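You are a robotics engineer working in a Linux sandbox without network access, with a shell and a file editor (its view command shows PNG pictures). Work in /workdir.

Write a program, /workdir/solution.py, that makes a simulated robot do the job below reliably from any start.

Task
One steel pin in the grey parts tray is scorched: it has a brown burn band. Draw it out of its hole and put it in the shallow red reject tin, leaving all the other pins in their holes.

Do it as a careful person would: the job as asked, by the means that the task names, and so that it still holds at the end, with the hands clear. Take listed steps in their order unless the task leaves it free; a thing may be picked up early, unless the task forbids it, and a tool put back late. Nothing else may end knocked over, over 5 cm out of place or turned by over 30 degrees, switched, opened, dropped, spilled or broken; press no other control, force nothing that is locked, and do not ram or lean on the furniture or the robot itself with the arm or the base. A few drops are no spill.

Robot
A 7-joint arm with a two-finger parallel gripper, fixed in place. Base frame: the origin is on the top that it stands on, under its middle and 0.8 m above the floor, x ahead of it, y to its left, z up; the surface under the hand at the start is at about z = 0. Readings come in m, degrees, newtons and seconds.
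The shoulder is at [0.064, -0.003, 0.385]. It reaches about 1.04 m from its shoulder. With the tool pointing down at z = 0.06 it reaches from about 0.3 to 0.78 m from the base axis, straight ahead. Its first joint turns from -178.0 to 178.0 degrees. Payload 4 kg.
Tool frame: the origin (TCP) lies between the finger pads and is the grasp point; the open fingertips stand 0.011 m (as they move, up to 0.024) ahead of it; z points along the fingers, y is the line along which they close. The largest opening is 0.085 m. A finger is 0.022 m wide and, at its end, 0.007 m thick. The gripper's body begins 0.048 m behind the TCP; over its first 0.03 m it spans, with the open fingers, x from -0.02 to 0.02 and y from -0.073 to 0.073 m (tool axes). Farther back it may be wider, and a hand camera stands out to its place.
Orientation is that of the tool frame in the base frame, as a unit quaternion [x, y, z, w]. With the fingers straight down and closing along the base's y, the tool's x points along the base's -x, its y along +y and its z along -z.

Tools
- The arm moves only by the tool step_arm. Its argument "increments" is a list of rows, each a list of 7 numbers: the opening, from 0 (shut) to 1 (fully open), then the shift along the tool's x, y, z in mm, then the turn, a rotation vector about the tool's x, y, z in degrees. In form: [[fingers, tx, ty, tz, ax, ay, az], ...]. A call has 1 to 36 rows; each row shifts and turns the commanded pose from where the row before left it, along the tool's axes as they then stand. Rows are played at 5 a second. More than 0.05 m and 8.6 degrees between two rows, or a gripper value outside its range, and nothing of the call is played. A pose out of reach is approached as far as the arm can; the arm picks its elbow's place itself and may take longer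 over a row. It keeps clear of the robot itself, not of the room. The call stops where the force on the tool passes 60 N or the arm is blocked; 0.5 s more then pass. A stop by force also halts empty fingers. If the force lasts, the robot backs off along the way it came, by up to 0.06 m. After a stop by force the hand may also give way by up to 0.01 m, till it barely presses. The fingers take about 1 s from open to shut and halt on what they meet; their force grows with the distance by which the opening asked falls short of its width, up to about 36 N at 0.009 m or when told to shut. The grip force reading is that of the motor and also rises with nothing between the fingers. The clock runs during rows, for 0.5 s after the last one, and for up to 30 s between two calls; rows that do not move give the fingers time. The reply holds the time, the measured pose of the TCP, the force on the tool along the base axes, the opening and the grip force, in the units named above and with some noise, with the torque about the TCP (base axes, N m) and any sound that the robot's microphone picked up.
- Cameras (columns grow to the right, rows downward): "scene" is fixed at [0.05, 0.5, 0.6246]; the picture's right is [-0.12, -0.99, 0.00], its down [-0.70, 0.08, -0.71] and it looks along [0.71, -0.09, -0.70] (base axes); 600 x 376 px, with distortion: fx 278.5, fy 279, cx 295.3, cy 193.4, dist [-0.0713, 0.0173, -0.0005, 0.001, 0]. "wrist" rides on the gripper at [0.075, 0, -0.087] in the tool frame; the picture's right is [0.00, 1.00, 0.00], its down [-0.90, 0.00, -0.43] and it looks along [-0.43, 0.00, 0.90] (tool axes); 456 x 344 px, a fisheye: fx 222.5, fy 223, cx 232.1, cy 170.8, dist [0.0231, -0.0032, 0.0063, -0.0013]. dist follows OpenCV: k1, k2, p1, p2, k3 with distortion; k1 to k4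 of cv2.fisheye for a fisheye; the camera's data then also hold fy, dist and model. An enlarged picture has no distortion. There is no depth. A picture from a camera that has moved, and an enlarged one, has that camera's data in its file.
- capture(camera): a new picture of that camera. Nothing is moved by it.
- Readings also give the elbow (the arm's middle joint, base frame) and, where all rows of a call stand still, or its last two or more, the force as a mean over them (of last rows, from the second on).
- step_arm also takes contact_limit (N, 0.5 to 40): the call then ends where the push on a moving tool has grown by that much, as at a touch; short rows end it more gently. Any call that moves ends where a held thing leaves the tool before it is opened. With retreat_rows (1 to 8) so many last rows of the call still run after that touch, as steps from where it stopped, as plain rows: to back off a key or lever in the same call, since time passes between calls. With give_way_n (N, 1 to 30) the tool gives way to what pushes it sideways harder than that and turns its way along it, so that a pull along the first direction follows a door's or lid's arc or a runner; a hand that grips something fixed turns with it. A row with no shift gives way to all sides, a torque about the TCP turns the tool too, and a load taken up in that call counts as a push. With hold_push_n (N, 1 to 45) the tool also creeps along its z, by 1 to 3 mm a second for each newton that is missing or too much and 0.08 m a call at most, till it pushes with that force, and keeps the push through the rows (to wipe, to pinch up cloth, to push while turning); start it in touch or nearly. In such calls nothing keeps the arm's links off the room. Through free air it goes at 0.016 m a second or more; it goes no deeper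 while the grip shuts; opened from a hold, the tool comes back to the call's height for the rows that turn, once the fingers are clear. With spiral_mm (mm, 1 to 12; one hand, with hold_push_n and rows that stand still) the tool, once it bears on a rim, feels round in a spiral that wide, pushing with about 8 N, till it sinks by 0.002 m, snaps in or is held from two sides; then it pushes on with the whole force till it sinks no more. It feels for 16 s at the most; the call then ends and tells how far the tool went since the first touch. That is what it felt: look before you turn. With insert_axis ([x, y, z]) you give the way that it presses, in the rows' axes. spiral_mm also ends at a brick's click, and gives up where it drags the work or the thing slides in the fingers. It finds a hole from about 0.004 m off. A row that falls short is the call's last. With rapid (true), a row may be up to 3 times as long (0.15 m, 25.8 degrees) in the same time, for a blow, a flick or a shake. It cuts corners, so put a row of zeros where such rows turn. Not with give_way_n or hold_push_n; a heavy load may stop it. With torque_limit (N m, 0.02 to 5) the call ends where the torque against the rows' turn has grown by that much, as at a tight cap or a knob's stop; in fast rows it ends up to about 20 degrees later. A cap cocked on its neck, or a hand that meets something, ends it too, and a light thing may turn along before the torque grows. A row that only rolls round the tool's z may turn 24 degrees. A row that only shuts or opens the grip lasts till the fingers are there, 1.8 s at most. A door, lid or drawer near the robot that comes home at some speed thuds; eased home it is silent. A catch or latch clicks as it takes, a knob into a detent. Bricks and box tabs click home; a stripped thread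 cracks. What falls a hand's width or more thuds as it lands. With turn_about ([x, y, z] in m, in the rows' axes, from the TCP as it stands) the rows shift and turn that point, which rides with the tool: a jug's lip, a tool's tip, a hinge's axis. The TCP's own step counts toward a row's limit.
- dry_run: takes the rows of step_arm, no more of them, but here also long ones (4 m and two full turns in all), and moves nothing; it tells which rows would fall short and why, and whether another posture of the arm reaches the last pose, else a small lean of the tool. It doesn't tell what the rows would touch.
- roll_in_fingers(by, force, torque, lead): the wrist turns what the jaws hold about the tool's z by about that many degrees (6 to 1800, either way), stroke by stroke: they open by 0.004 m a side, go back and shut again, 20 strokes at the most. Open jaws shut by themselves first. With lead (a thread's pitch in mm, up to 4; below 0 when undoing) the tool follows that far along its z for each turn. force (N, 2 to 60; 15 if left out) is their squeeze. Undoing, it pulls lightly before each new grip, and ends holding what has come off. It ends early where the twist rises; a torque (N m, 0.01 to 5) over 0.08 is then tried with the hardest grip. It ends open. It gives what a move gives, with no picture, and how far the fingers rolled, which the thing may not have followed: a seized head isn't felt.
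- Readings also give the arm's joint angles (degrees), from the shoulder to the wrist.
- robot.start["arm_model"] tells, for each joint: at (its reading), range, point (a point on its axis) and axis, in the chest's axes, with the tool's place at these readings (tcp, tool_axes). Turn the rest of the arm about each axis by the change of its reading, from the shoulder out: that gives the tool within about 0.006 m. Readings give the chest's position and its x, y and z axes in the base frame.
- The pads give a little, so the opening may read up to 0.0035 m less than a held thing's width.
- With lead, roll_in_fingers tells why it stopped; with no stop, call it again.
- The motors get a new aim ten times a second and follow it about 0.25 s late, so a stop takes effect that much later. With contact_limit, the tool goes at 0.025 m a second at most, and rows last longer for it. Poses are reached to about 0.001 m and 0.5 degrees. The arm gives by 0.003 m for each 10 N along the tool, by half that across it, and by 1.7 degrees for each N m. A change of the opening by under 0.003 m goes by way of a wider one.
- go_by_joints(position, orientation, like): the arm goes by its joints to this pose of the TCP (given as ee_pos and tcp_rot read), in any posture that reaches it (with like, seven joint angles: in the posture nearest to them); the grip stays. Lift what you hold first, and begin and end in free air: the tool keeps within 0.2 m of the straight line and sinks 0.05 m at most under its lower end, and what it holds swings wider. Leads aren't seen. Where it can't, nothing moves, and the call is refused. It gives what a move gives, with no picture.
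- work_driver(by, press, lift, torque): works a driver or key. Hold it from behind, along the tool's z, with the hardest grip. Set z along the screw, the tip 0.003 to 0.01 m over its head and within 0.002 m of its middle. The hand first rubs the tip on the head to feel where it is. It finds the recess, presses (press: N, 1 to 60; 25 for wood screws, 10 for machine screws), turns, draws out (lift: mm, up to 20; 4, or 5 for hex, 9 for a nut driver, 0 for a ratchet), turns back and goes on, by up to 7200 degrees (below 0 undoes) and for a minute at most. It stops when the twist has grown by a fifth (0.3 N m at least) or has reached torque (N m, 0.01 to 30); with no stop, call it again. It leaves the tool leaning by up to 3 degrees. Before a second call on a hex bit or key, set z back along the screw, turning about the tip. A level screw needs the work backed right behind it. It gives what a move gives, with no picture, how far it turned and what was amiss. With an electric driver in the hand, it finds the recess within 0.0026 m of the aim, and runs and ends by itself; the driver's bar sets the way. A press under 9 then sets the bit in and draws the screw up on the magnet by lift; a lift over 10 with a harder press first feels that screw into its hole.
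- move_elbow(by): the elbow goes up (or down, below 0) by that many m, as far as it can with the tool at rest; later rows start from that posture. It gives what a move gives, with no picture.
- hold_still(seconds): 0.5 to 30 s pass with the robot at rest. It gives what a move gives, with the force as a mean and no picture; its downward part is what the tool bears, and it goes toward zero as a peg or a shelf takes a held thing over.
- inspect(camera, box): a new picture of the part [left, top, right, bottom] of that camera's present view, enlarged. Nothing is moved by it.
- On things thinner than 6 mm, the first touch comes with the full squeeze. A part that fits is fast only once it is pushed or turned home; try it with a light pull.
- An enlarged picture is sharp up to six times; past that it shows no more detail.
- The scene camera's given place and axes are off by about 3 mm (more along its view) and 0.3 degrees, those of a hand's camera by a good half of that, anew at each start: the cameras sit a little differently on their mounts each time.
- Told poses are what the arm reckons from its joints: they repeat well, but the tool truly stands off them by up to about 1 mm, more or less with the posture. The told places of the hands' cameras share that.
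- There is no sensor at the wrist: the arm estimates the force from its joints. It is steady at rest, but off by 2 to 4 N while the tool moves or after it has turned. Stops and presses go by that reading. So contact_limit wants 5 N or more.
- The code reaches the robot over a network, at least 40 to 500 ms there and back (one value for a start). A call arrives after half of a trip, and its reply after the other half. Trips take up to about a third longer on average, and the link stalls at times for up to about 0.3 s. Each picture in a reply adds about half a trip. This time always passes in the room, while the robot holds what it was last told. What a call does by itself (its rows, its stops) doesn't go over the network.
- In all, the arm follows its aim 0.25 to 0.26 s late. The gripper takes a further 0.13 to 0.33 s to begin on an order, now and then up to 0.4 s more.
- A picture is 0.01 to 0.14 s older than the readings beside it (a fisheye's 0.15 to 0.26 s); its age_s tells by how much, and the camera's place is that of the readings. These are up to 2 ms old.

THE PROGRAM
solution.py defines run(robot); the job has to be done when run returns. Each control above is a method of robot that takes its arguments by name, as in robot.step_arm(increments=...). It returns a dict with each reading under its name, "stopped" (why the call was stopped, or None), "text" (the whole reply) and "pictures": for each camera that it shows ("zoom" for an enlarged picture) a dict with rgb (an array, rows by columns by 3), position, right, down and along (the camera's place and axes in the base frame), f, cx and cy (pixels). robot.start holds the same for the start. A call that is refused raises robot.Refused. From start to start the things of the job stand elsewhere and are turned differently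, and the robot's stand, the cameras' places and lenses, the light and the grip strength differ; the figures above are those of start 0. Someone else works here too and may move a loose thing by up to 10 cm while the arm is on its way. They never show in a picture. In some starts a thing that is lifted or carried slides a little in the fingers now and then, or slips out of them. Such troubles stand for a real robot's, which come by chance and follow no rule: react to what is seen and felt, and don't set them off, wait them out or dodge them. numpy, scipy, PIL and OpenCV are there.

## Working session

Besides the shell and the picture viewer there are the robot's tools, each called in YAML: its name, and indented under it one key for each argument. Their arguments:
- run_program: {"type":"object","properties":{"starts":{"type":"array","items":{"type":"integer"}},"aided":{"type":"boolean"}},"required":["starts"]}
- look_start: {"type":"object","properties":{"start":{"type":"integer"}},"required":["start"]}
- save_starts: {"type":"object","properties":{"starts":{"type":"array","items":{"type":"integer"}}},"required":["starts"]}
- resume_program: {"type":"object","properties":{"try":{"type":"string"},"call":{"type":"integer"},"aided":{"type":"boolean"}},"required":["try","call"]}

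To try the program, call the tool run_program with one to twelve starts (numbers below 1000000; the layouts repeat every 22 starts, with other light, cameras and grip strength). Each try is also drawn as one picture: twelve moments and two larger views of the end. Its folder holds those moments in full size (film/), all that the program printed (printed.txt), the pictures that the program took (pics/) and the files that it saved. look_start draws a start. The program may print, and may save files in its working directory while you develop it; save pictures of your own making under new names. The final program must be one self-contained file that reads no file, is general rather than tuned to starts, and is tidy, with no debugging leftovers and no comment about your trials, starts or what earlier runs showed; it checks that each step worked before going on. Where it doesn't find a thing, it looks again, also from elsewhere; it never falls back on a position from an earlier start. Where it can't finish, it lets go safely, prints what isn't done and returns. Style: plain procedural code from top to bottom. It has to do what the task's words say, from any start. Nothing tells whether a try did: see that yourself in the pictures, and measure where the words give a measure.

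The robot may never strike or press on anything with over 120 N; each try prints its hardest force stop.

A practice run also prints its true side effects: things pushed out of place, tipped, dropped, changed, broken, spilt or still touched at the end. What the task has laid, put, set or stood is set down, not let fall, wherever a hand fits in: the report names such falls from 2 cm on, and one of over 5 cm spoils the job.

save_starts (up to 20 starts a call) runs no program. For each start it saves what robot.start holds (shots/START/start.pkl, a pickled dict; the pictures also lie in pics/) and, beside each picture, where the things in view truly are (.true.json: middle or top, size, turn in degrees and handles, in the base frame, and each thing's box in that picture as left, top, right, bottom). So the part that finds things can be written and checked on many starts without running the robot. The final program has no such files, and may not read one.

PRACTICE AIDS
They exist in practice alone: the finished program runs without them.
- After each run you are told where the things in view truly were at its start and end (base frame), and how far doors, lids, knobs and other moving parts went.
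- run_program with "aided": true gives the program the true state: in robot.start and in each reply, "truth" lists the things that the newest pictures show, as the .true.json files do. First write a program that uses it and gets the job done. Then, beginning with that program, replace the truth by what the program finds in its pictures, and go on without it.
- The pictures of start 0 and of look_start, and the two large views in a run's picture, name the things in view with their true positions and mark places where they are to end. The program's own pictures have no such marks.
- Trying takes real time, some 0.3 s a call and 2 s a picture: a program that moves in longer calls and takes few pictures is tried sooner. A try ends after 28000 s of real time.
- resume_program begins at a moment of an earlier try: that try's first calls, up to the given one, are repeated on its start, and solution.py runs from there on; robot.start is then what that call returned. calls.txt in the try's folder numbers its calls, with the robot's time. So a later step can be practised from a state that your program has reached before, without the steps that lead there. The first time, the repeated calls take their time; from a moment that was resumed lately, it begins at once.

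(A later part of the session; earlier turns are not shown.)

View /workdir/pics/m_scene_0.png

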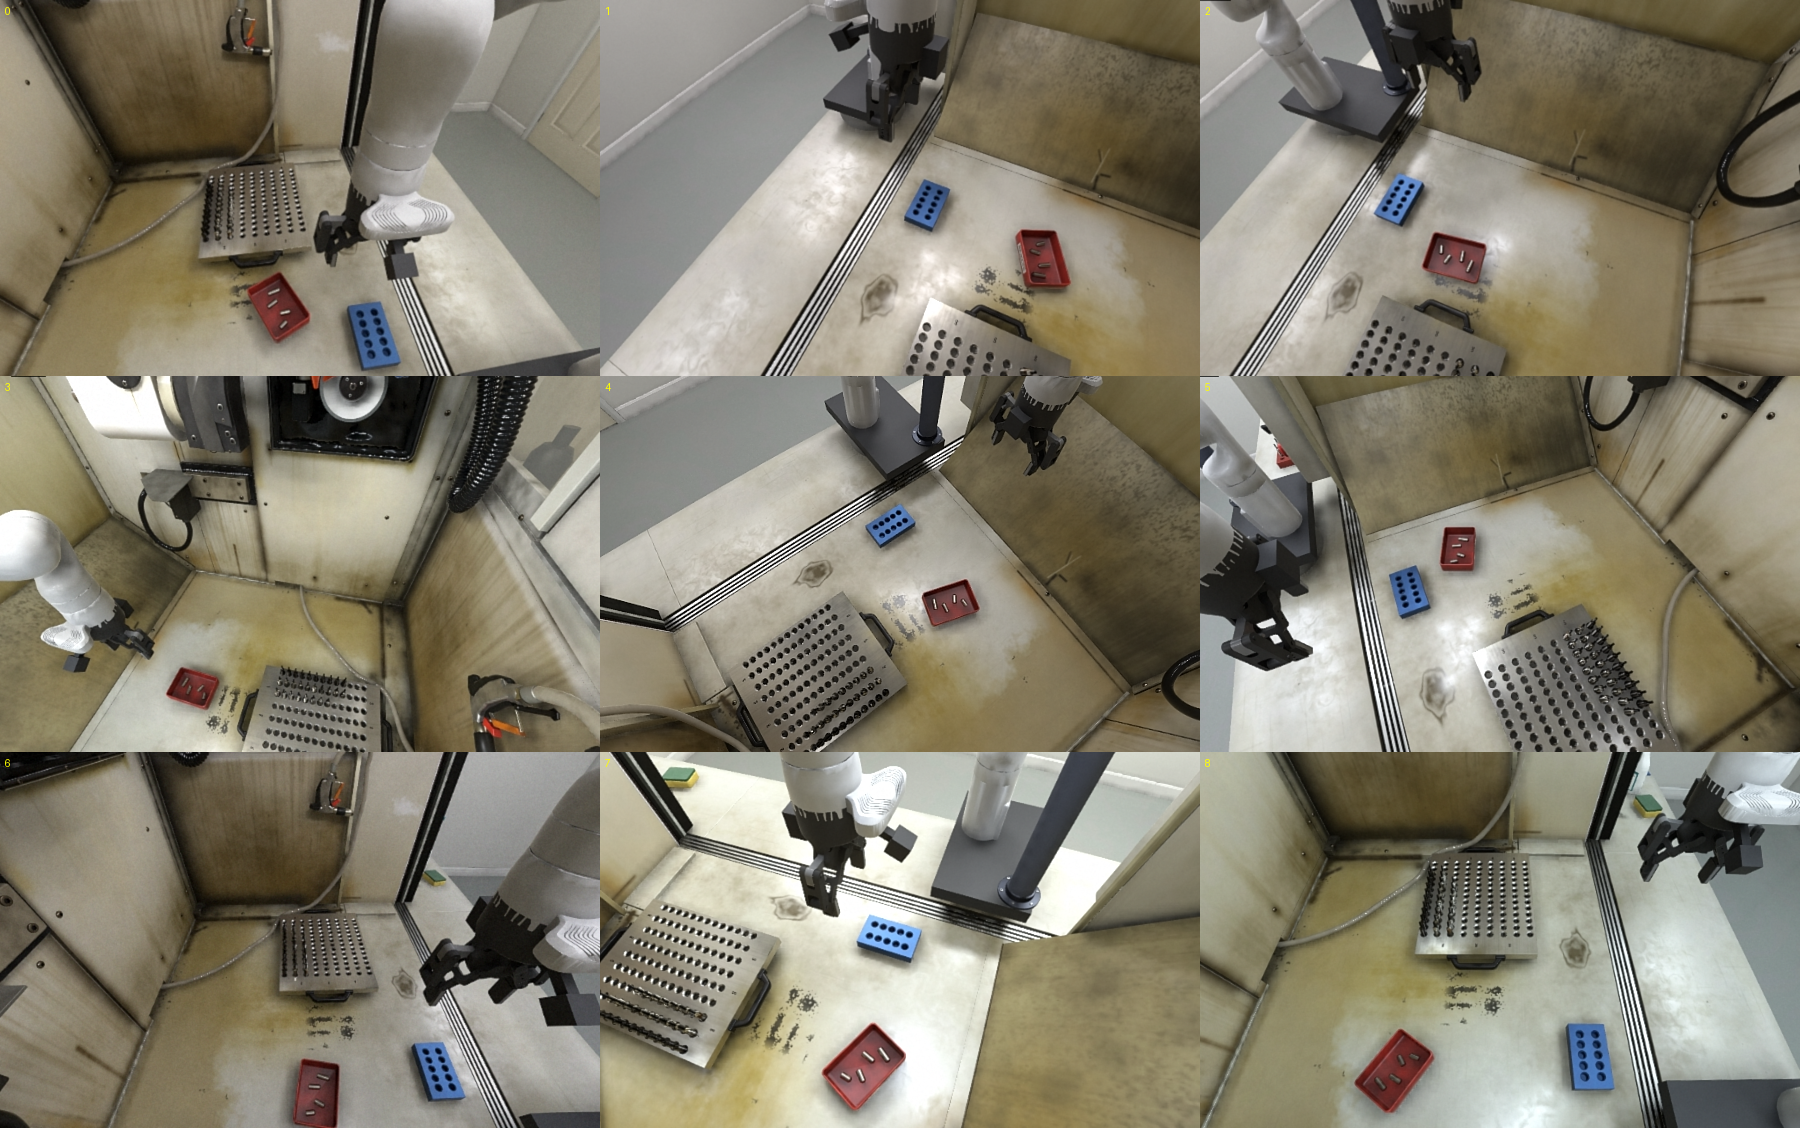

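View /workdir/pics/m_wrist_0.png

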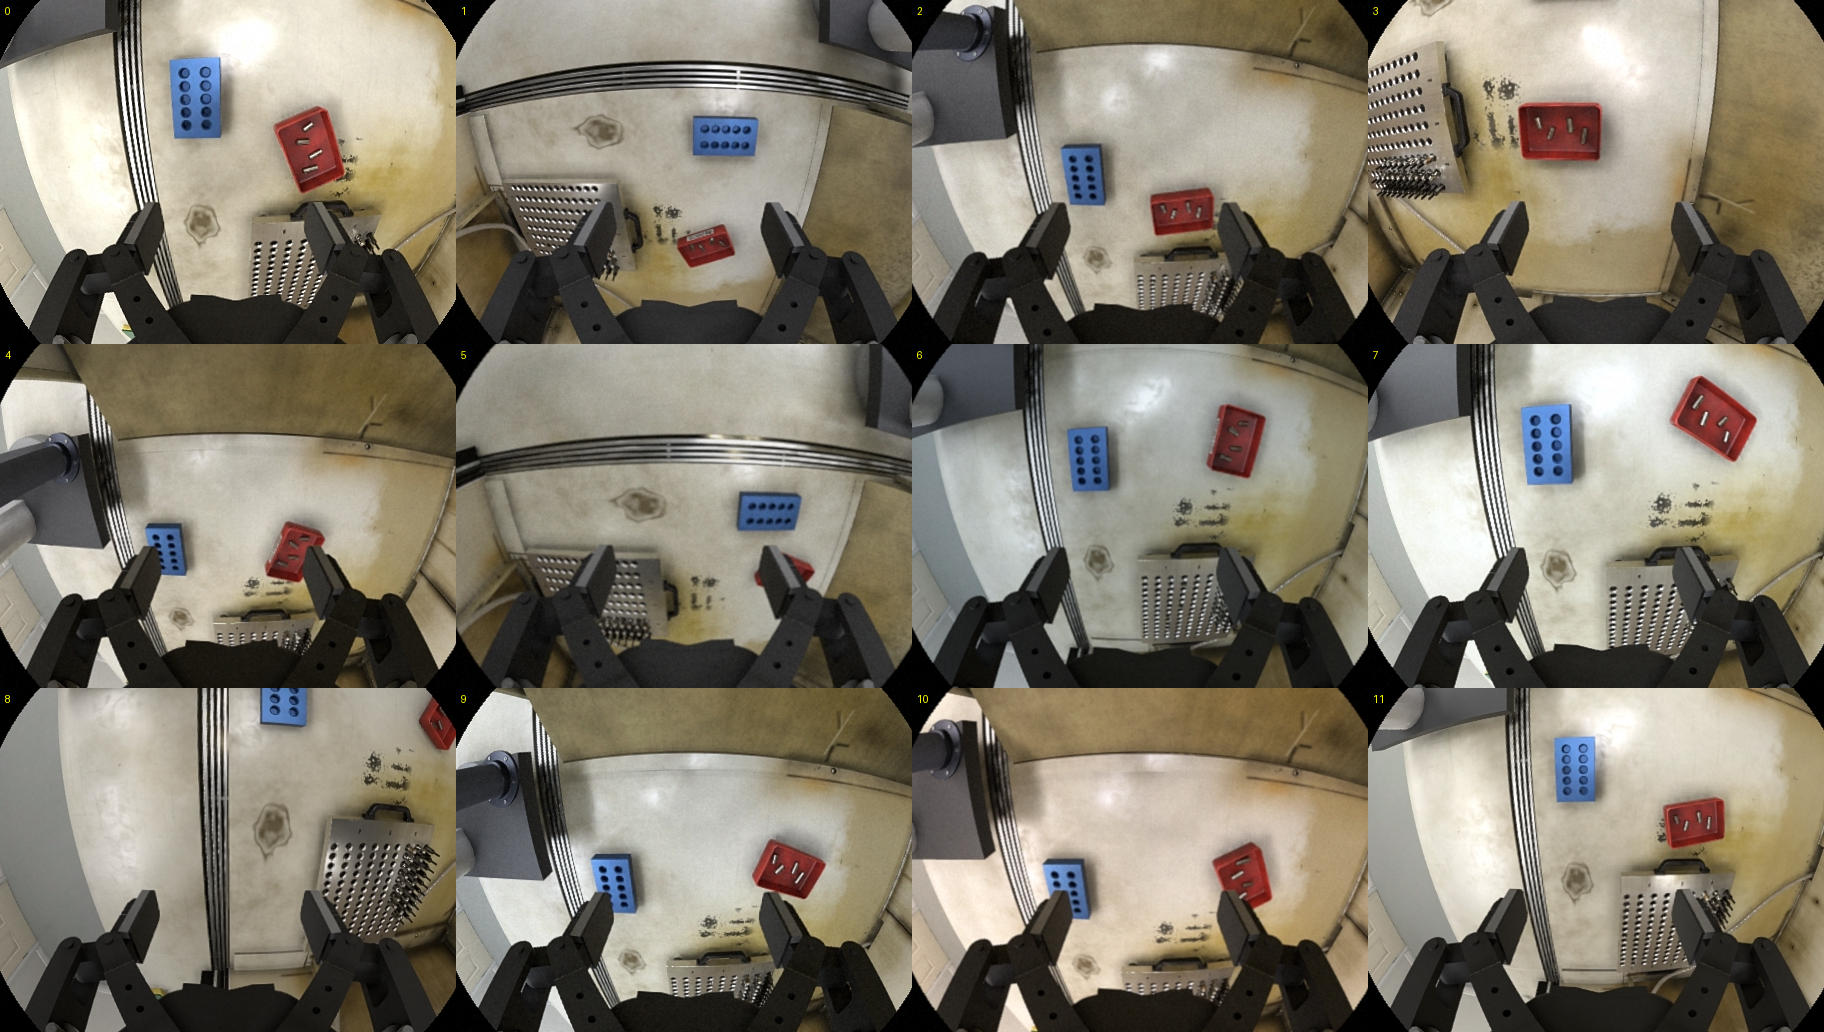

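View /workdir/pics/m_scene_9.png

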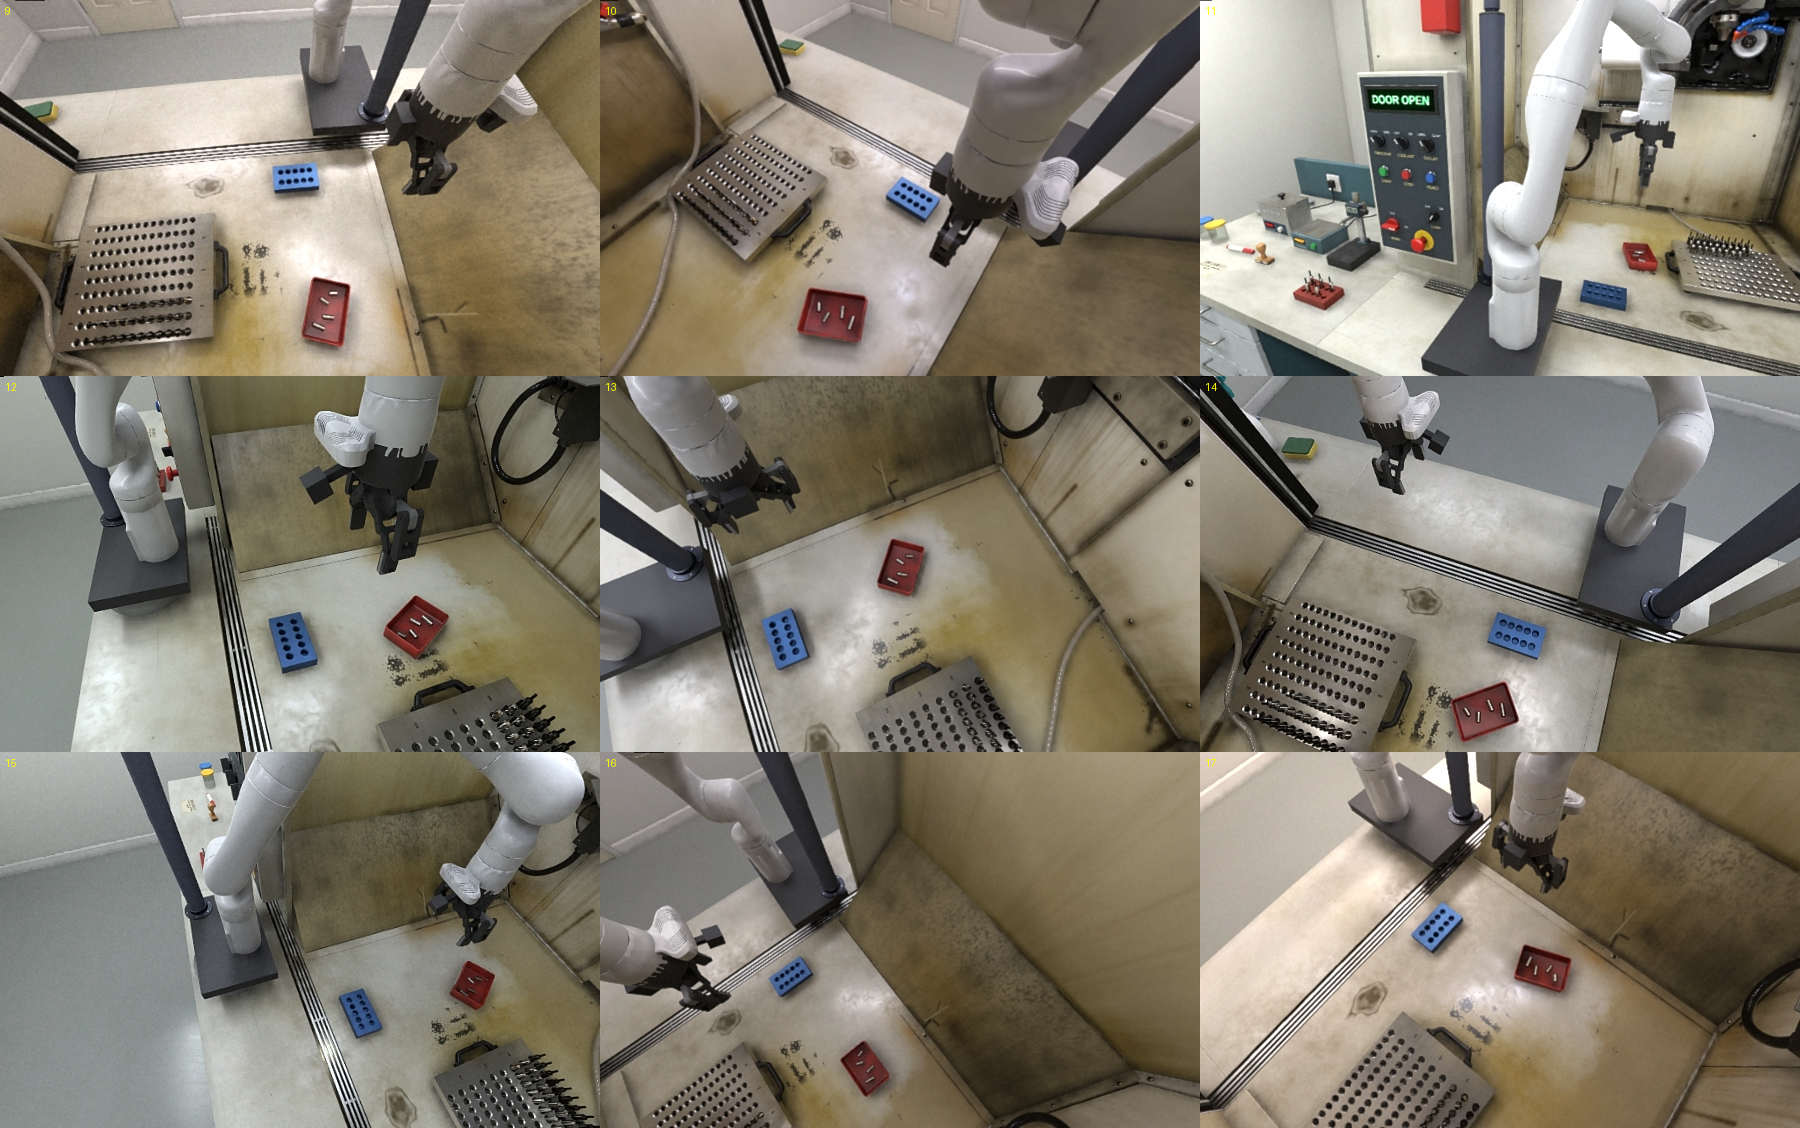

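View /workdir/pics/m_scene_18.png

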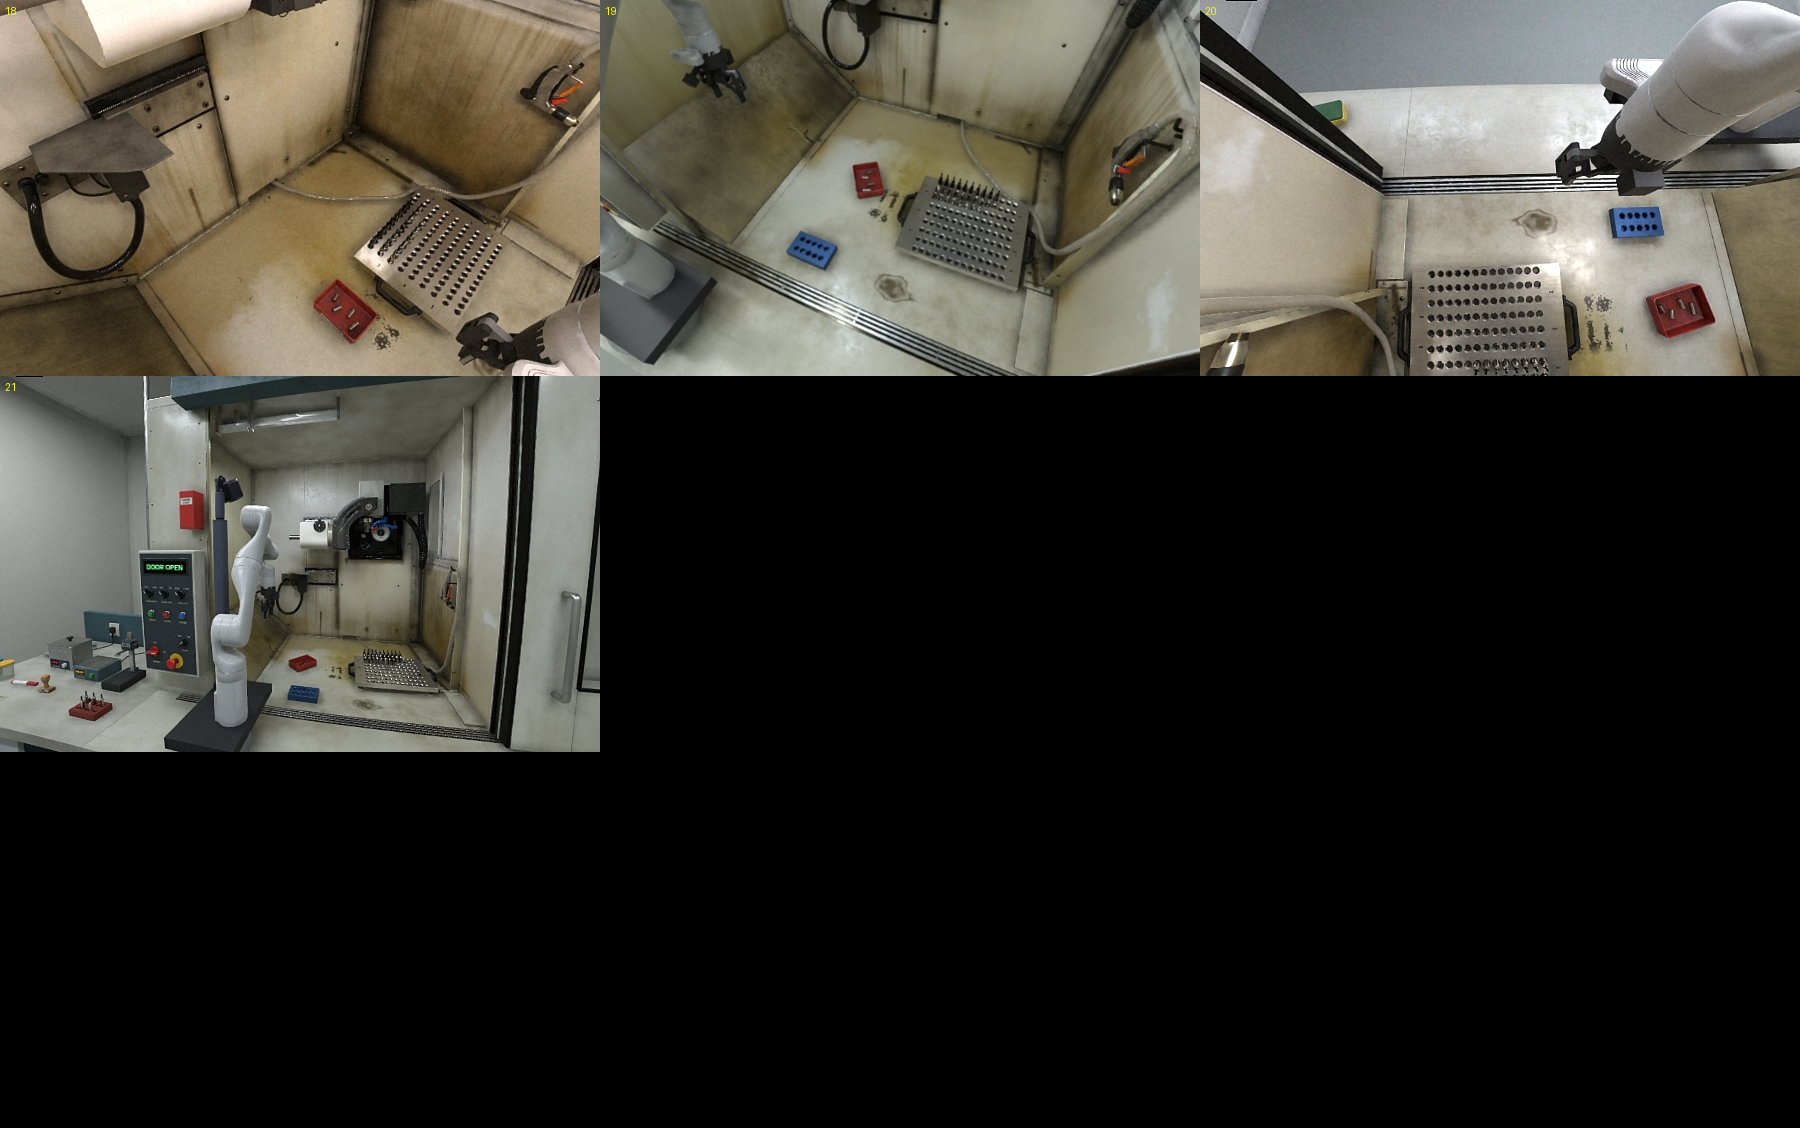

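View /workdir/pics/m_wrist_12.png

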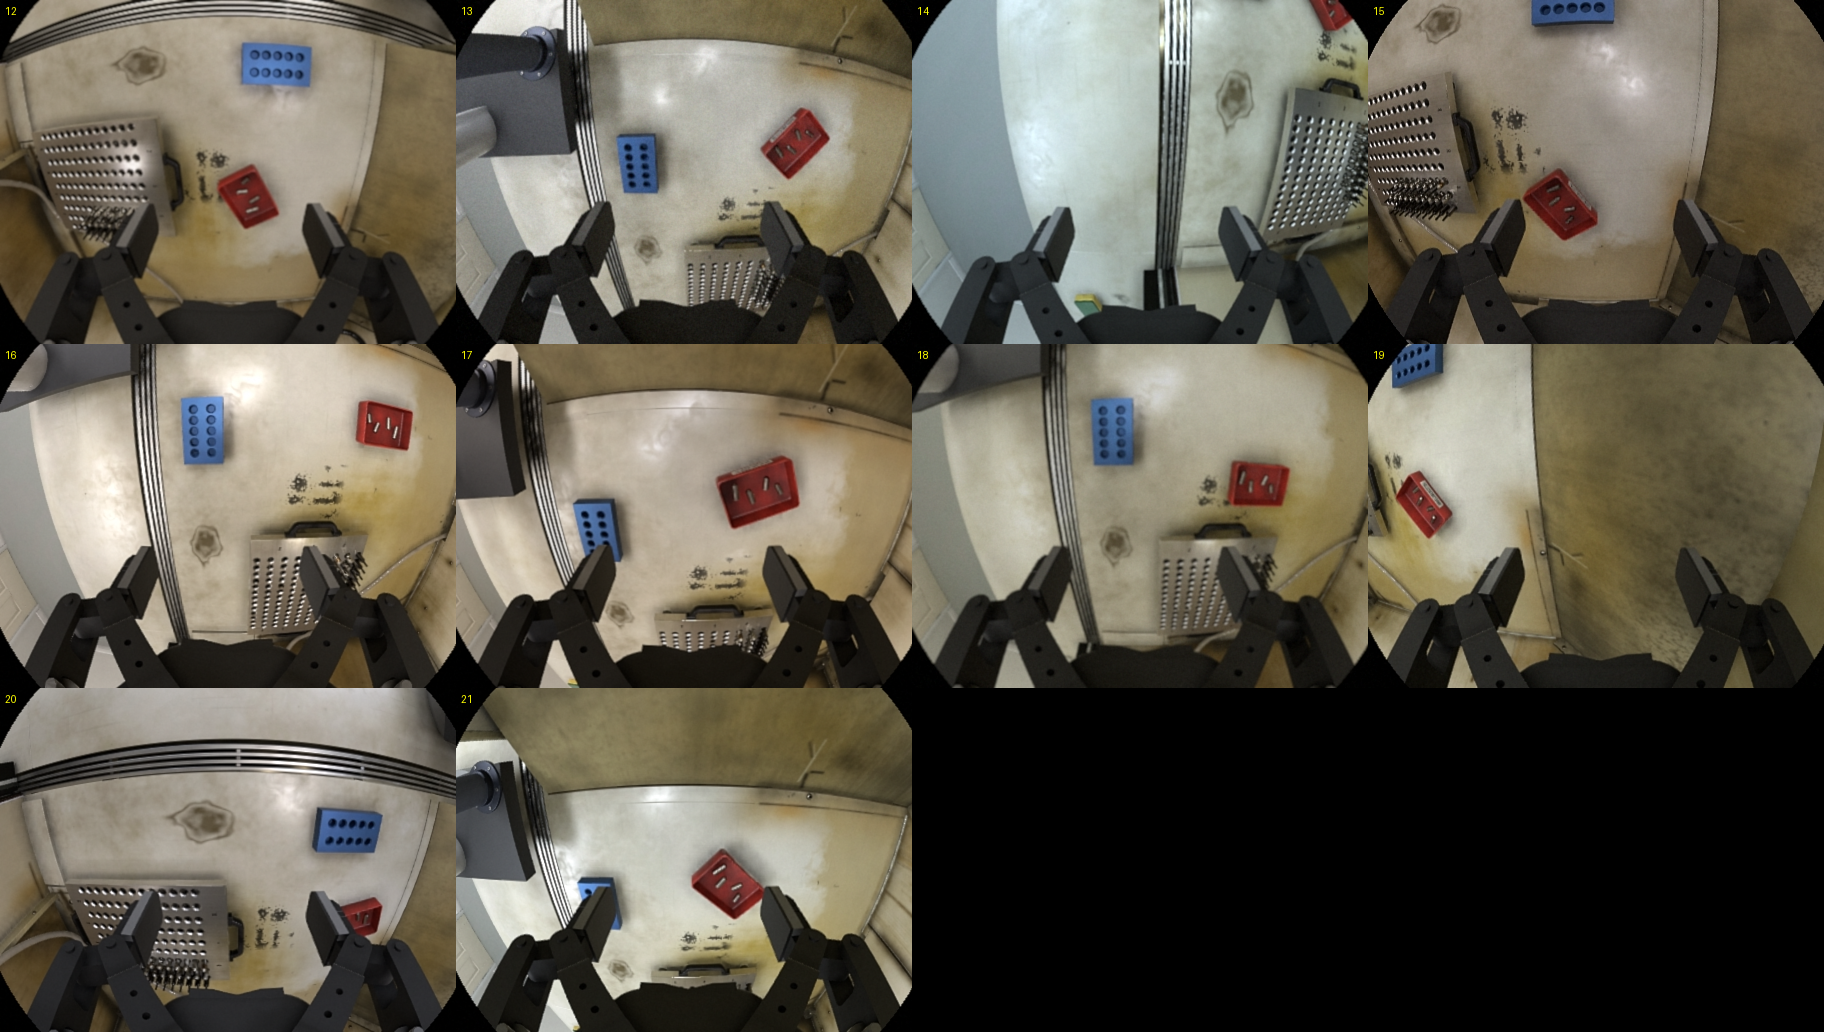

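```bash
cd /workdir; cat > info2.py <<'E'
import pickle,json,numpy as np,glob
names={}
for s in range(22):
    d=pickle.load(open(f'shots/{s}/start.pkl','rb'))
    m=d['arm_model'];w=d['pictures']['wrist']
    print(s,m['point'][0],d['chest position'],d['joint angles'],w['f'],w['rgb'].shape,d['pictures']['scene']['f'],np.round(w['position']-d['ee_pos'],4),w['along'])
    for c in('scene','wrist'):
        for x in json.load(open(f'shots/{s}/pics/000_{c}.true.json'))['things']:
            if x['name'] not in ('steel pin','broken pin stub','reject tin','pin rack','scorched pin'): names.setdefault(x['name'],[]).append((s,x['centre'],x.get('size'),x.get('yaw')))
for k,v in names.items(): print(k,v)
E
python info2.py
```

```text
0 [0.06, 0.0, -0.1283] [0.0001, 0.0, 0.3848] [54.5, 24.8, -8.9, 102.3, 4.6, 53.4, 114.7] 222.5 (344, 456, 3) 278.5 [-0.075  -0.0009  0.0877] [ 0.4295  0.0013 -0.9031]
1 [0.06, 0.0, -0.1283] [-0.0001, -0.0002, 0.3847] [-56.2, 16.9, 4.8, 98.2, -1.5, 65.0, -118.6] 222.5 (344, 456, 3) 279.0 [-0.0761 -0.0002  0.0878] [ 4.299e-01  1.000e-04 -9.028e-01]
2 [0.06, 0.0, -0.1283] [0.0, 0.0, 0.3849] [78.3, 22.7, -7.1, 96.0, 3.0, 61.5, 93.6] 222.5 (344, 456, 3) 257.7 [-0.0739 -0.0001  0.0877] [ 4.297e-01 -7.000e-04 -9.030e-01]
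3 [0.06, 0.0, -0.1283] [-0.0002, -0.0001, 0.3849] [-7.2, 41.8, 33.2, 75.5, -22.9, 69.3, -138.3] 222.5 (344, 456, 3) 248.5 [-0.075   0.0012  0.088 ] [ 0.4304 -0.001  -0.9026]
4 [0.06, 0.0, -0.1283] [-0.0001, 0.0001, 0.3848] [94.6, 26.1, -7.9, 89.6, 3.9, 64.5, 76.7] 222.5 (344, 456, 3) 293.1 [-0.0759 -0.001   0.0879] [ 0.4299  0.0028 -0.9029]
5 [0.06, 0.0, -0.1283] [-0.0001, -0.0, 0.3848] [-68.9, 26.2, 3.4, 90.4, -1.7, 63.3, -107.3] 222.5 (344, 456, 3) 266.7 [-0.0755 -0.0008  0.0882] [ 0.4309 -0.0018 -0.9024]
6 [0.06, 0.0, -0.1283] [0.0, -0.0, 0.3848] [65.6, 22.4, -4.7, 88.8, 1.9, 68.9, 109.3] 222.5 (344, 456, 3) 248.5 [-0.0741 -0.0007  0.0877] [ 4.291e-01  2.000e-04 -9.033e-01]
7 [0.06, 0.0, -0.1283] [0.0002, 0.0, 0.3848] [63.9, 24.3, -6.7, 101.7, 3.3, 54.2, 108.0] 222.5 (344, 456, 3) 318.8 [-0.0756 -0.0002  0.0878] [ 0.4298  0.001  -0.903 ]
8 [0.06, 0.0, -0.1283] [0.0001, 0.0001, 0.3848] [18.9, 19.2, -21.3, 103.5, 8.0, 58.8, 136.8] 222.5 (344, 456, 3) 299.3 [-0.0748 -0.0007  0.0878] [ 0.4314 -0.0011 -0.9021]
9 [0.06, 0.0, -0.1283] [0.0, -0.0, 0.3848] [89.3, 27.1, -7.5, 93.3, 4.0, 59.9, 82.0] 222.5 (344, 456, 3) 247.2 [-0.0754 -0.0007  0.0881] [ 0.4309 -0.0023 -0.9024]
10 [0.06, 0.0, -0.1283] [0.0001, 0.0001, 0.3847] [82.1, 29.0, -9.6, 94.7, 5.6, 56.8, 86.4] 222.5 (344, 456, 3) 265.5 [-0.0746  0.001   0.0876] [ 0.4311 -0.0027 -0.9023]
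11 [0.06, 0.0, -0.1283] [0.0001, 0.0, 0.3847] [54.0, 18.3, -5.2, 92.5, 1.8, 69.1, 120.5] 222.5 (344, 456, 3) 320.8 [-0.075  -0.0012  0.0879] [ 0.4322  0.0029 -0.9018]
12 [0.06, 0.0, -0.1283] [0.0001, -0.0001, 0.3848] [-44.1, 28.8, 4.0, 80.3, -2.0, 71.0, -131.7] 222.5 (344, 456, 3) 327.1 [-0.0744  0.0007  0.0878] [ 4.298e-01  2.000e-04 -9.029e-01]
13 [0.06, 0.0, -0.1283] [-0.0, 0.0, 0.3848] [84.1, 18.6, -5.6, 97.1, 2.0, 64.4, 89.8] 222.5 (344, 456, 3) 324.2 [-0.0745 -0.0009  0.0879] [ 4.295e-01  6.000e-04 -9.031e-01]
14 [0.06, 0.0, -0.1283] [-0.0, -0.0001, 0.3848] [-9.6, 37.2, -45.2, 86.8, 27.5, 67.6, 139.4] 222.5 (344, 456, 3) 323.0 [-0.0745  0.0006  0.088 ] [ 0.4282 -0.0016 -0.9036]
15 [0.06, 0.0, -0.1283] [-0.0, -0.0, 0.3847] [-12.2, 33.5, 26.4, 85.7, -15.8, 64.4, -138.3] 222.5 (344, 456, 3) 284.0 [-0.0756  0.0009  0.0876] [ 4.304e-01  6.000e-04 -9.027e-01]
16 [0.06, 0.0, -0.1283] [0.0002, 0.0002, 0.385] [55.5, 19.4, -4.6, 94.7, 1.6, 65.9, 119.6] 222.5 (344, 456, 3) 235.7 [-0.0744 -0.0009  0.0877] [ 4.301e-01 -9.000e-04 -9.028e-01]
17 [0.06, 0.0, -0.1283] [-0.0001, 0.0001, 0.3847] [78.7, 31.6, -9.8, 89.2, 5.9, 59.7, 89.9] 222.5 (344, 456, 3) 311.1 [-0.0758  0.0004  0.0878] [ 4.311e-01  7.000e-04 -9.023e-01]
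18 [0.06, 0.0, -0.1283] [-0.0001, 0.0001, 0.3847] [56.3, 19.8, -5.0, 93.4, 1.8, 66.8, 118.3] 222.5 (344, 456, 3) 319.9 [-0.0755 -0.0011  0.0878] [ 0.4304  0.0011 -0.9026]
19 [0.06, 0.0, -0.1283] [0.0002, 0.0001, 0.3848] [-21.6, 39.7, -52.9, 87.1, 32.9, 69.7, 143.6] 222.5 (344, 456, 3) 296.3 [-0.0743 -0.0009  0.0878] [ 4.326e-01  6.000e-04 -9.016e-01]
20 [0.06, 0.0, -0.1283] [-0.0001, -0.0001, 0.3846] [-58.5, 37.0, 12.8, 79.4, -8.5, 64.5, -107.5] 222.5 (344, 456, 3) 240.3 [-0.0751  0.0008  0.0878] [ 0.4302 -0.0018 -0.9027]
21 [0.06, 0.0, -0.1283] [-0.0002, -0.0001, 0.385] [90.4, 32.6, -7.4, 83.0, 4.4, 64.6, 81.5] 222.5 (344, 456, 3) 247.4 [-0.0741  0.0001  0.088 ] [ 4.299e-01 -9.000e-04 -9.029e-01]
cell lamp switch [(19, [0.128, 0.155, 0.27], None, None), (19, [0.128, 0.155, 0.27], None, None), (21, [-0.205, 0.128, 0.27], None, None), (21, [-0.205, 0.128, 0.27], None, None)]
parts tray [(20, [0.552, -0.669, 0.02], [0.422, 0.283, 0.04], -89.0), (20, [0.552, -0.669, 0.02], [0.422, 0.283, 0.04], -89.0)]
reset button [(21, [-0.205, 0.133, 0.375], None, None), (21, [-0.205, 0.133, 0.375], None, None)]
```

```bash
cd /workdir; cat > lib0.py <<'E'
import numpy as np, cv2, pickle
from scipy.spatial.transform import Rotation as Rot

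def pose(r): return np.array(r['ee_pos'],float), Rot.from_quat(r['tcp_rot']).as_matrix()
def ori(heading, lean):
    h,l=np.radians([heading,lean])
    f=np.array([np.cos(h),np.sin(h),0]); y=np.array([-np.sin(h),np.cos(h),0])
    z=f*np.sin(l)+np.array([0,0,-1])*np.cos(l)
    return np.c_[np.cross(y,z),y,z]
def rows_to(p0,R0,p1,R1,g,step=0.03,turn=7):
    rv=Rot.from_matrix(R0.T@R1).as_rotvec()
    n=int(max(1,np.ceil(np.linalg.norm(p1-p0)/step),np.ceil(np.degrees(np.linalg.norm(rv))/turn)))
    rows=[]
    for i in range(n):
        R=R0@Rot.from_rotvec(rv*i/n).as_matrix()
        rows.append([g,*(R.T@(p1-p0)/n*1000),*np.degrees(rv/n)])
    return [[float(v) for v in r] for r in rows]
def move(robot,r,p,R,g,**kw):
    rows=rows_to(*pose(r),np.array(p,float),R,g)
    for i in range(0,len(rows),36):
        r=robot.step_arm(increments=rows[i:i+36],**kw)
    print('move',np.round(p,4),'->',r['ee_pos'],np.degrees(Rot.from_matrix(pose(r)[1].T@R).as_rotvec()).round(2),r['stopped'],r['joint angles'],r['elbow'],r['ft_force'],r['clock'],list(r['pictures']))
    return r
E
cat lib0.py > solution.py; cat >> solution.py <<'E'
def run(robot):
    r=robot.start
    T=r['truth']; print(type(T), T if isinstance(T,dict) else T[:2])
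    things=T if isinstance(T,list) else T['things']
    pin=np.array([t for t in things if t['name']=='scorched pin'][0]['centre'])
    head=0 if pin[1]>0 else -90
    u=np.array([np.cos(np.radians(head)),np.sin(np.radians(head)),0]); v=np.cross([0,0,1],u)
    out=[]
    def snap(box=None):
        c=robot.capture(camera='wrist') if box is None else robot.inspect(camera='wrist',box=box)
        out.append(c); 
        for k,p in c['pictures'].items(): print(k,p['rgb'].shape,{a:b for a,b in p.items() if a!='rgb'})
        print(c['text'][:600]); print(list(c))
    r=move(robot,r,pin-0.03*u-0.06*v+[0,0,0.17],ori(head,10),1)
    print(r['text'])
    snap()
    r=move(robot,r,pin-0.01*u+[0,0,0.08],ori(head,30),1)
    snap(); snap([172,80,292,200]); snap([202,90,262,150])
    r=move(robot,r,pin+0.06*u-0.05*v+[0,0,0.08],ori(head+75,30),1)
    snap(); snap([120,40,340,200])
    robot.capture(camera='scene')
    pickle.dump(out,open('out.pkl','wb'))
E
```

```text
(no output)
```

run_program:
  starts: [0,5]
  aided: true

```text
start 0: the program ran to its end; ended at 10 s after 10 calls; force stops 0; side effects: none; picture: runs/003_start0/film.png
truly, at the start (base frame, m): scorched pin middle [0.501, 0.614, 0.056], turned 57.0 degrees; reject tin middle [0.314, 0.505, 0.018], turned 26.0 degrees; pin rack middle [0.23, 0.315, 0.013], turned 0.0 degrees; broken pin stub middle [0.301, 0.49, 0.01], turned 6.0 degrees; broken pin stub middle [0.275, 0.497, 0.01], turned 40.0 degrees; broken pin stub middle [0.324, 0.517, 0.01], turned 32.0 degrees; broken pin stub middle [0.353, 0.512, 0.01], turned 17.0 degrees; steel pin middle [0.521, 0.614, 0.056], turned 94.0 degrees; steel pin middle [0.5, 0.646, 0.056], turned 47.0 degrees; steel pin middle [0.541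, 0.615, 0.056], turned 131.0 degrees; steel pin middle [0.521, 0.646, 0.056], turned 84.0 degrees; steel pin middle [0.562, 0.615, 0.056], turned 168.0 degrees; steel pin middle [0.5, 0.678, 0.056], turned 37.0 degrees; steel pin middle [0.541, 0.647, 0.056], turned 121.0 degrees
truly, at the end (base frame, m): scorched pin middle [0.501, 0.614, 0.056], turned 57.0 degrees; reject tin middle [0.314, 0.505, 0.018], turned 26.0 degrees; steel pin middle [0.562, 0.615, 0.056], turned 168.0 degrees; steel pin middle [0.541, 0.615, 0.056], turned 131.0 degrees; steel pin middle [0.582, 0.615, 0.056], turned -155.0 degrees; steel pin middle [0.521, 0.614, 0.056], turned 94.0 degrees; steel pin middle [0.602, 0.616, 0.056], turned -118.0 degrees; steel pin middle [0.623, 0.616, 0.056], turned -81.0 degrees; steel pin middle [0.561, 0.647, 0.056], turned 158.0 degrees; parts tray middle [0.618, 0.553, 0.02], turned 1.0 degrees; steel pin middle [0.541, 0.647, 0.056], turned 121.0 degrees; steel pin middle [0.581, 0.647, 0.056], turned -165.0 degrees; steel pin middle [0.521, 0.646, 0.056], turned 84.0 degrees; steel pin middle [0.602, 0.648, 0.056], turned -128.0 degrees; steel pin middle [0.643, 0.617, 0.056], turned -44.0 degrees; steel pin middle [0.5, 0.646, 0.056], turned 47.0 degrees
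 -8.158e-01]), 'f': 222.5, 'cx': 232.1, 'cy': 170.8, 'fy': 223.0, 'dist': array([ 0.0231, -0.0032,  0.0063, -0.0013]), 'model': 'fisheye', 'age_s': 0.236}
taken
['stopped', 'text', 'taken', 'truth', 'pictures']
move [0.491 0.614 0.136] -> [0.4919, 0.6147, 0.1373] [ 0.08  0.13 -0.14] None [68.7, 68.1, 8.9, 47.8, 23.8, 54.0, 101.2] [0.207, 0.3621, 0.5409] [0.1, 1.8, -0.6] 5.0 []
wrist (344, 456, 3) {'position': array([0.3831, 0.6139, 0.176 ]), 'right': array([-0.0011,  1.    ,  0.0021]), 'down': array([ 0.5654, -0.0011,  0.8248]), 'along': array([ 0.8249,  0.002 , -0.5654]), 'f': 222.5, 'cx': 232.1, 'cy': 170.8, 'fy': 223.0, 'dist': array([ 0.0231, -0.0032,  0.0063, -0.0013]), 'model': 'fisheye', 'age_s': 0.229}
taken
['stopped', 'text', 'taken', 'truth', 'pictures']
zoom (456, 456, 3) {'position': array([0.383 , 0.6139, 0.176 ]), 'right': array([-0.0011,  1.    ,  0.0021]), 'down': array([ 0.5653, -0.0011,  0.8249]), 'along': array([ 0.8249,  0.0021, -0.5653]), 'f': 782.3, 'cx': 228.2, 'cy': 347.4, 'age_s': 0.232}
3.52 times; it has an f, cx and cy of its own
['stopped', 'text', '3.52 times; it has an f, cx and cy of its own', 'truth', 'pictures']
zoom (456, 456, 3) {'position': array([0.383 , 0.6139, 0.176 ]), 'right': array([-0.0012,  1.    ,  0.0021]), 'down': array([ 0.5653, -0.0011,  0.8249]), 'along': array([ 0.8249,  0.0021, -0.5653]), 'f': 1592.7, 'cx': 228.7, 'cy': 604.8, 'age_s': 0.249}
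7.16 times; it has an f, cx and cy of its own
['stopped', 'text', '7.16 times; it has an f, cx and cy of its own', 'truth', 'pictures']
move [0.561 0.564 0.136] -> [0.5605, 0.5642, 0.1364] [0.02 0.25 0.02] None [16.6, 81.7, -74.8, 64.4, 78.2, 50.1, 175.3] [0.461, 0.1091, 0.452] [2.1, 1.6, 0.6] 9.6 []
wrist (344, 456, 3) {'position': array([0.5324, 0.4583, 0.1746]), 'right': array([-0.9665,  0.2568,  0.0012]), 'down': array([0.1457, 0.5449, 0.8258]), 'along': array([ 0.2114,  0.7983, -0.564 ]), 'f': 222.5, 'cx': 232.1, 'cy': 170.8, 'fy': 223.0, 'dist': array([ 0.0231, -0.0032,  0.0063, -0.0013]), 'model': 'fisheye', 'age_s': 0.233}
taken
['stopped', 'text', 'taken', 'truth', 'pictures']
zoom (456, 456, 3) {'position': array([0.5324, 0.4583, 0.1747]), 'right': array([-0.9665,  0.2568,  0.0012]), 'down': array([0.1457, 0.5448, 0.8259]), 'along': array([ 0.2114,  0.7983, -0.5639]), 'f': 374.5, 'cx': 233.0, 'cy': 336.7, 'age_s': 0.226}
1.68 times; it has an f, cx and cy of its own
['stopped', 'text', '1.68 times; it has an f, cx and cy of its own', 'truth', 'pictures']

start 5: the program ran to its end; ended at 9 s after 10 calls; force stops 0; side effects: none; picture: runs/003_start5/film.png
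truly, at the start (base frame, m): scorched pin middle [0.614, -0.551, 0.056], turned -33.0 degrees; reject tin middle [0.477, -0.208, 0.018], turned 66.0 degrees; pin rack middle [0.315, -0.28, 0.013], turned -90.0 degrees; broken pin stub middle [0.452, -0.239, 0.01], turned 80.0 degrees
truly, at the end (base frame, m): scorched pin middle [0.614, -0.551, 0.056], turned -33.0 degrees; reject tin middle [0.477, -0.208, 0.018], turned 66.0 degrees; steel pin middle [0.615, -0.612, 0.056], turned 78.0 degrees; steel pin middle [0.615, -0.591, 0.056], turned 41.0 degrees; steel pin middle [0.615, -0.632, 0.056], turned 115.0 degrees; steel pin middle [0.614, -0.571, 0.056], turned 4.0 degrees; steel pin middle [0.616, -0.652, 0.056], turned 152.0 degrees; steel pin middle [0.616, -0.673, 0.056], turned -171.0 degrees; parts tray middle [0.553, -0.668, 0.02], turned -89.0 degrees; steel pin middle [0.647, -0.611, 0.056], turned 68.0 degrees; steel pin middle [0.647, -0.591, 0.056], turned 31.0 degrees; steel pin middle [0.647, -0.631, 0.056], turned 105.0 degrees; steel pin middle [0.646, -0.571, 0.056], turned -6.0 degrees; steel pin middle [0.648, -0.652, 0.056], turned 142.0 degrees; steel pin middle [0.617, -0.693, 0.056], turned -134.0 degrees; steel pin middle [0.646, -0.55, 0.056], turned -43.0 degrees
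.0, 'dist': array([ 0.0231, -0.0032,  0.0063, -0.0013]), 'model': 'fisheye', 'age_s': 0.19}
taken
['stopped', 'text', 'taken', 'truth', 'pictures']
move [ 0.614 -0.541  0.136] -> [0.5031, -0.508, 0.2364] [  3.88 -20.48  14.18] None [-21.1, 80.7, 106.2, 57.6, -90.3, 99.2, -175.3] [0.443, -0.1631, 0.447] [2.2, -2.1, -1.7] 5.2 []
wrist (344, 456, 3) {'position': array([ 0.4816, -0.4231,  0.3108]), 'right': array([ 0.9676,  0.2517, -0.0186]), 'down': array([ 0.2169, -0.7914,  0.5715]), 'along': array([ 0.1292, -0.5571, -0.8203]), 'f': 222.5, 'cx': 232.1, 'cy': 170.8, 'fy': 223.0, 'dist': array([ 0.0231, -0.0032,  0.0063, -0.0013]), 'model': 'fisheye', 'age_s': 0.187}
taken
['stopped', 'text', 'taken', 'truth', 'pictures']
zoom (456, 456, 3) {'position': array([ 0.4816, -0.4231,  0.3109]), 'right': array([ 0.9676,  0.2517, -0.0184]), 'down': array([ 0.2168, -0.7914,  0.5716]), 'along': array([ 0.1293, -0.5571, -0.8203]), 'f': 782.3, 'cx': 228.2, 'cy': 347.4, 'age_s': 0.175}
3.52 times; it has an f, cx and cy of its own
['stopped', 'text', '3.52 times; it has an f, cx and cy of its own', 'truth', 'pictures']
zoom (456, 456, 3) {'position': array([ 0.4816, -0.4231,  0.311 ]), 'right': array([ 0.9676,  0.2517, -0.0183]), 'down': array([ 0.2167, -0.7914,  0.5716]), 'along': array([ 0.1293, -0.5571, -0.8203]), 'f': 1592.7, 'cx': 228.7, 'cy': 604.8, 'age_s': 0.196}
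7.16 times; it has an f, cx and cy of its own
['stopped', 'text', '7.16 times; it has an f, cx and cy of its own', 'truth', 'pictures']
move [ 0.564 -0.611  0.136] -> [0.5637, -0.6113, 0.1366] [0.12 0.03 0.1 ] None [-36.1, 88.3, 93.4, 49.9, -119.3, 83.9, -108.2] [0.3931, -0.2581, 0.3909] [0.5, -0.5, -1.0] 8.6 []
wrist (344, 456, 3) {'position': array([ 0.4578, -0.5844,  0.1749]), 'right': array([ 2.584e-01,  9.661e-01, -5.000e-04]), 'down': array([ 0.5463, -0.1457,  0.8247]), 'along': array([ 0.7967, -0.2134, -0.5655]), 'f': 222.5, 'cx': 232.1, 'cy': 170.8, 'fy': 223.0, 'dist': array([ 0.0231, -0.0032,  0.0063, -0.0013]), 'model': 'fisheye', 'age_s': 0.171}
taken
['stopped', 'text', 'taken', 'truth', 'pictures']
zoom (456, 456, 3) {'position': array([ 0.4579, -0.5842,  0.1747]), 'right': array([ 2.589e-01,  9.659e-01, -3.000e-04]), 'down': array([ 0.5461, -0.1461,  0.8249]), 'along': array([ 0.7968, -0.2137, -0.5653]), 'f': 374.5, 'cx': 233.0, 'cy': 336.7, 'age_s': 0.182}
1.68 times; it has an f, cx and cy of its own
['stopped', 'text', '1.68 times; it has an f, cx and cy of its own', 'truth', 'pictures']
```

```bash
cd /workdir; ls runs/003_start0 runs/003_start0/pics; grep -v "^zoom\|^wrist\|^\['st\|class" runs/003_start5/printed.txt | cut -c1-300; cat runs/003_start5/calls.txt | cut -c1-300; cat > mm.py <<'E'
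import sys,glob
from PIL import Image,ImageDraw
out=sys.argv[1]; nc=int(sys.argv[2]); fs=sys.argv[3:]
ims=[Image.open(f).convert('RGB') for f in fs]
w=max(i.width for i in ims);h=max(i.height for i in ims)
M=Image.new('RGB',(w*nc,h*((len(ims)+nc-1)//nc)))
for i,im in enumerate(ims):
    ImageDraw.Draw(im).text((3,3),fs[i].replace('runs/','').replace('/pics',''),fill=(255,255,0)); M.paste(im,(i%nc*w,i//nc*h))
M.save(out)
E
python mm.py pics/a.png 4 runs/003_start0/pics/*{wrist,zoom}*.png
```

```text
runs/003_start0:
calls.txt
film
film.png
out.pkl
pics
printed.txt
solution.py

runs/003_start0/pics:
000_scene.json
000_scene.png
000_wrist.json
000_wrist.png
002_wrist.json
002_wrist.png
004_wrist.json
004_wrist.png
006_zoom.json
006_zoom.png
007_zoom.json
007_zoom.png
009_wrist.json
009_wrist.png
010_zoom.json
010_zoom.png
011_scene.json
011_scene.png
move [ 0.554 -0.521  0.226] -> [0.4986, -0.5084, 0.2396] [ 1.2  -1.41 14.65] None [-21.2, 74.5, 93.4, 56.7, -78.1, 92.6, -175.7] [0.4351, -0.1591, 0.4908] [1.2, -2.4, -1.1] 3.8 []
clock: 3.8
ee_pos: [0.4986, -0.5084, 0.2396]
tcp_rot: [0.609, 0.79, -0.053, 0.052]
ft_force: [1.2, -2.4, -1.1]
opening: 0.0853
gripper_force: 0.0
joint angles: [-21.2, 74.5, 93.4, 56.7, -78.1, 92.6, -175.7]
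elbow: [0.4351, -0.1591, 0.4908]
out of reach, approached as far as the arm can: row 11 (row 11: joint 7 at its end (1 is at the shoulder); short by 0.003 m and 1.0 degrees)
joints allow a turn about the tool's z of: [0.0, -360.0]
chest position: [-0.0001, -0.0, 0.3848]
chest axes: [[1.0, 0.0001, 0.0], [-0.0001, 1.0, 0.0], [0.0, 0.0, 1.0]]
taken
move [ 0.614 -0.541  0.136] -> [0.5031, -0.508, 0.2364] [  3.88 -20.48  14.18] None [-21.1, 80.7, 106.2, 57.6, -90.3, 99.2, -175.3] [0.443, -0.1631, 0.447] [2.2, -2.1, -1.7] 5.2 []
taken
3.52 times; it has an f, cx and cy of its own
7.16 times; it has an f, cx and cy of its own
move [ 0.564 -0.611  0.136] -> [0.5637, -0.6113, 0.1366] [0.12 0.03 0.1 ] None [-36.1, 88.3, 93.4, 49.9, -119.3, 83.9, -108.2] [0.3931, -0.2581, 0.3909] [0.5, -0.5, -1.0] 8.6 []
taken
1.68 times; it has an f, cx and cy of its own
1 3.8 s step_arm
2 3.9 s capture
3 5.2 s step_arm
4 5.4 s capture
5 5.6 s inspect
6 5.8 s inspect
7 8.6 s step_arm
8 8.8 s capture
9 9.0 s inspect
10 9.2 s capture
```

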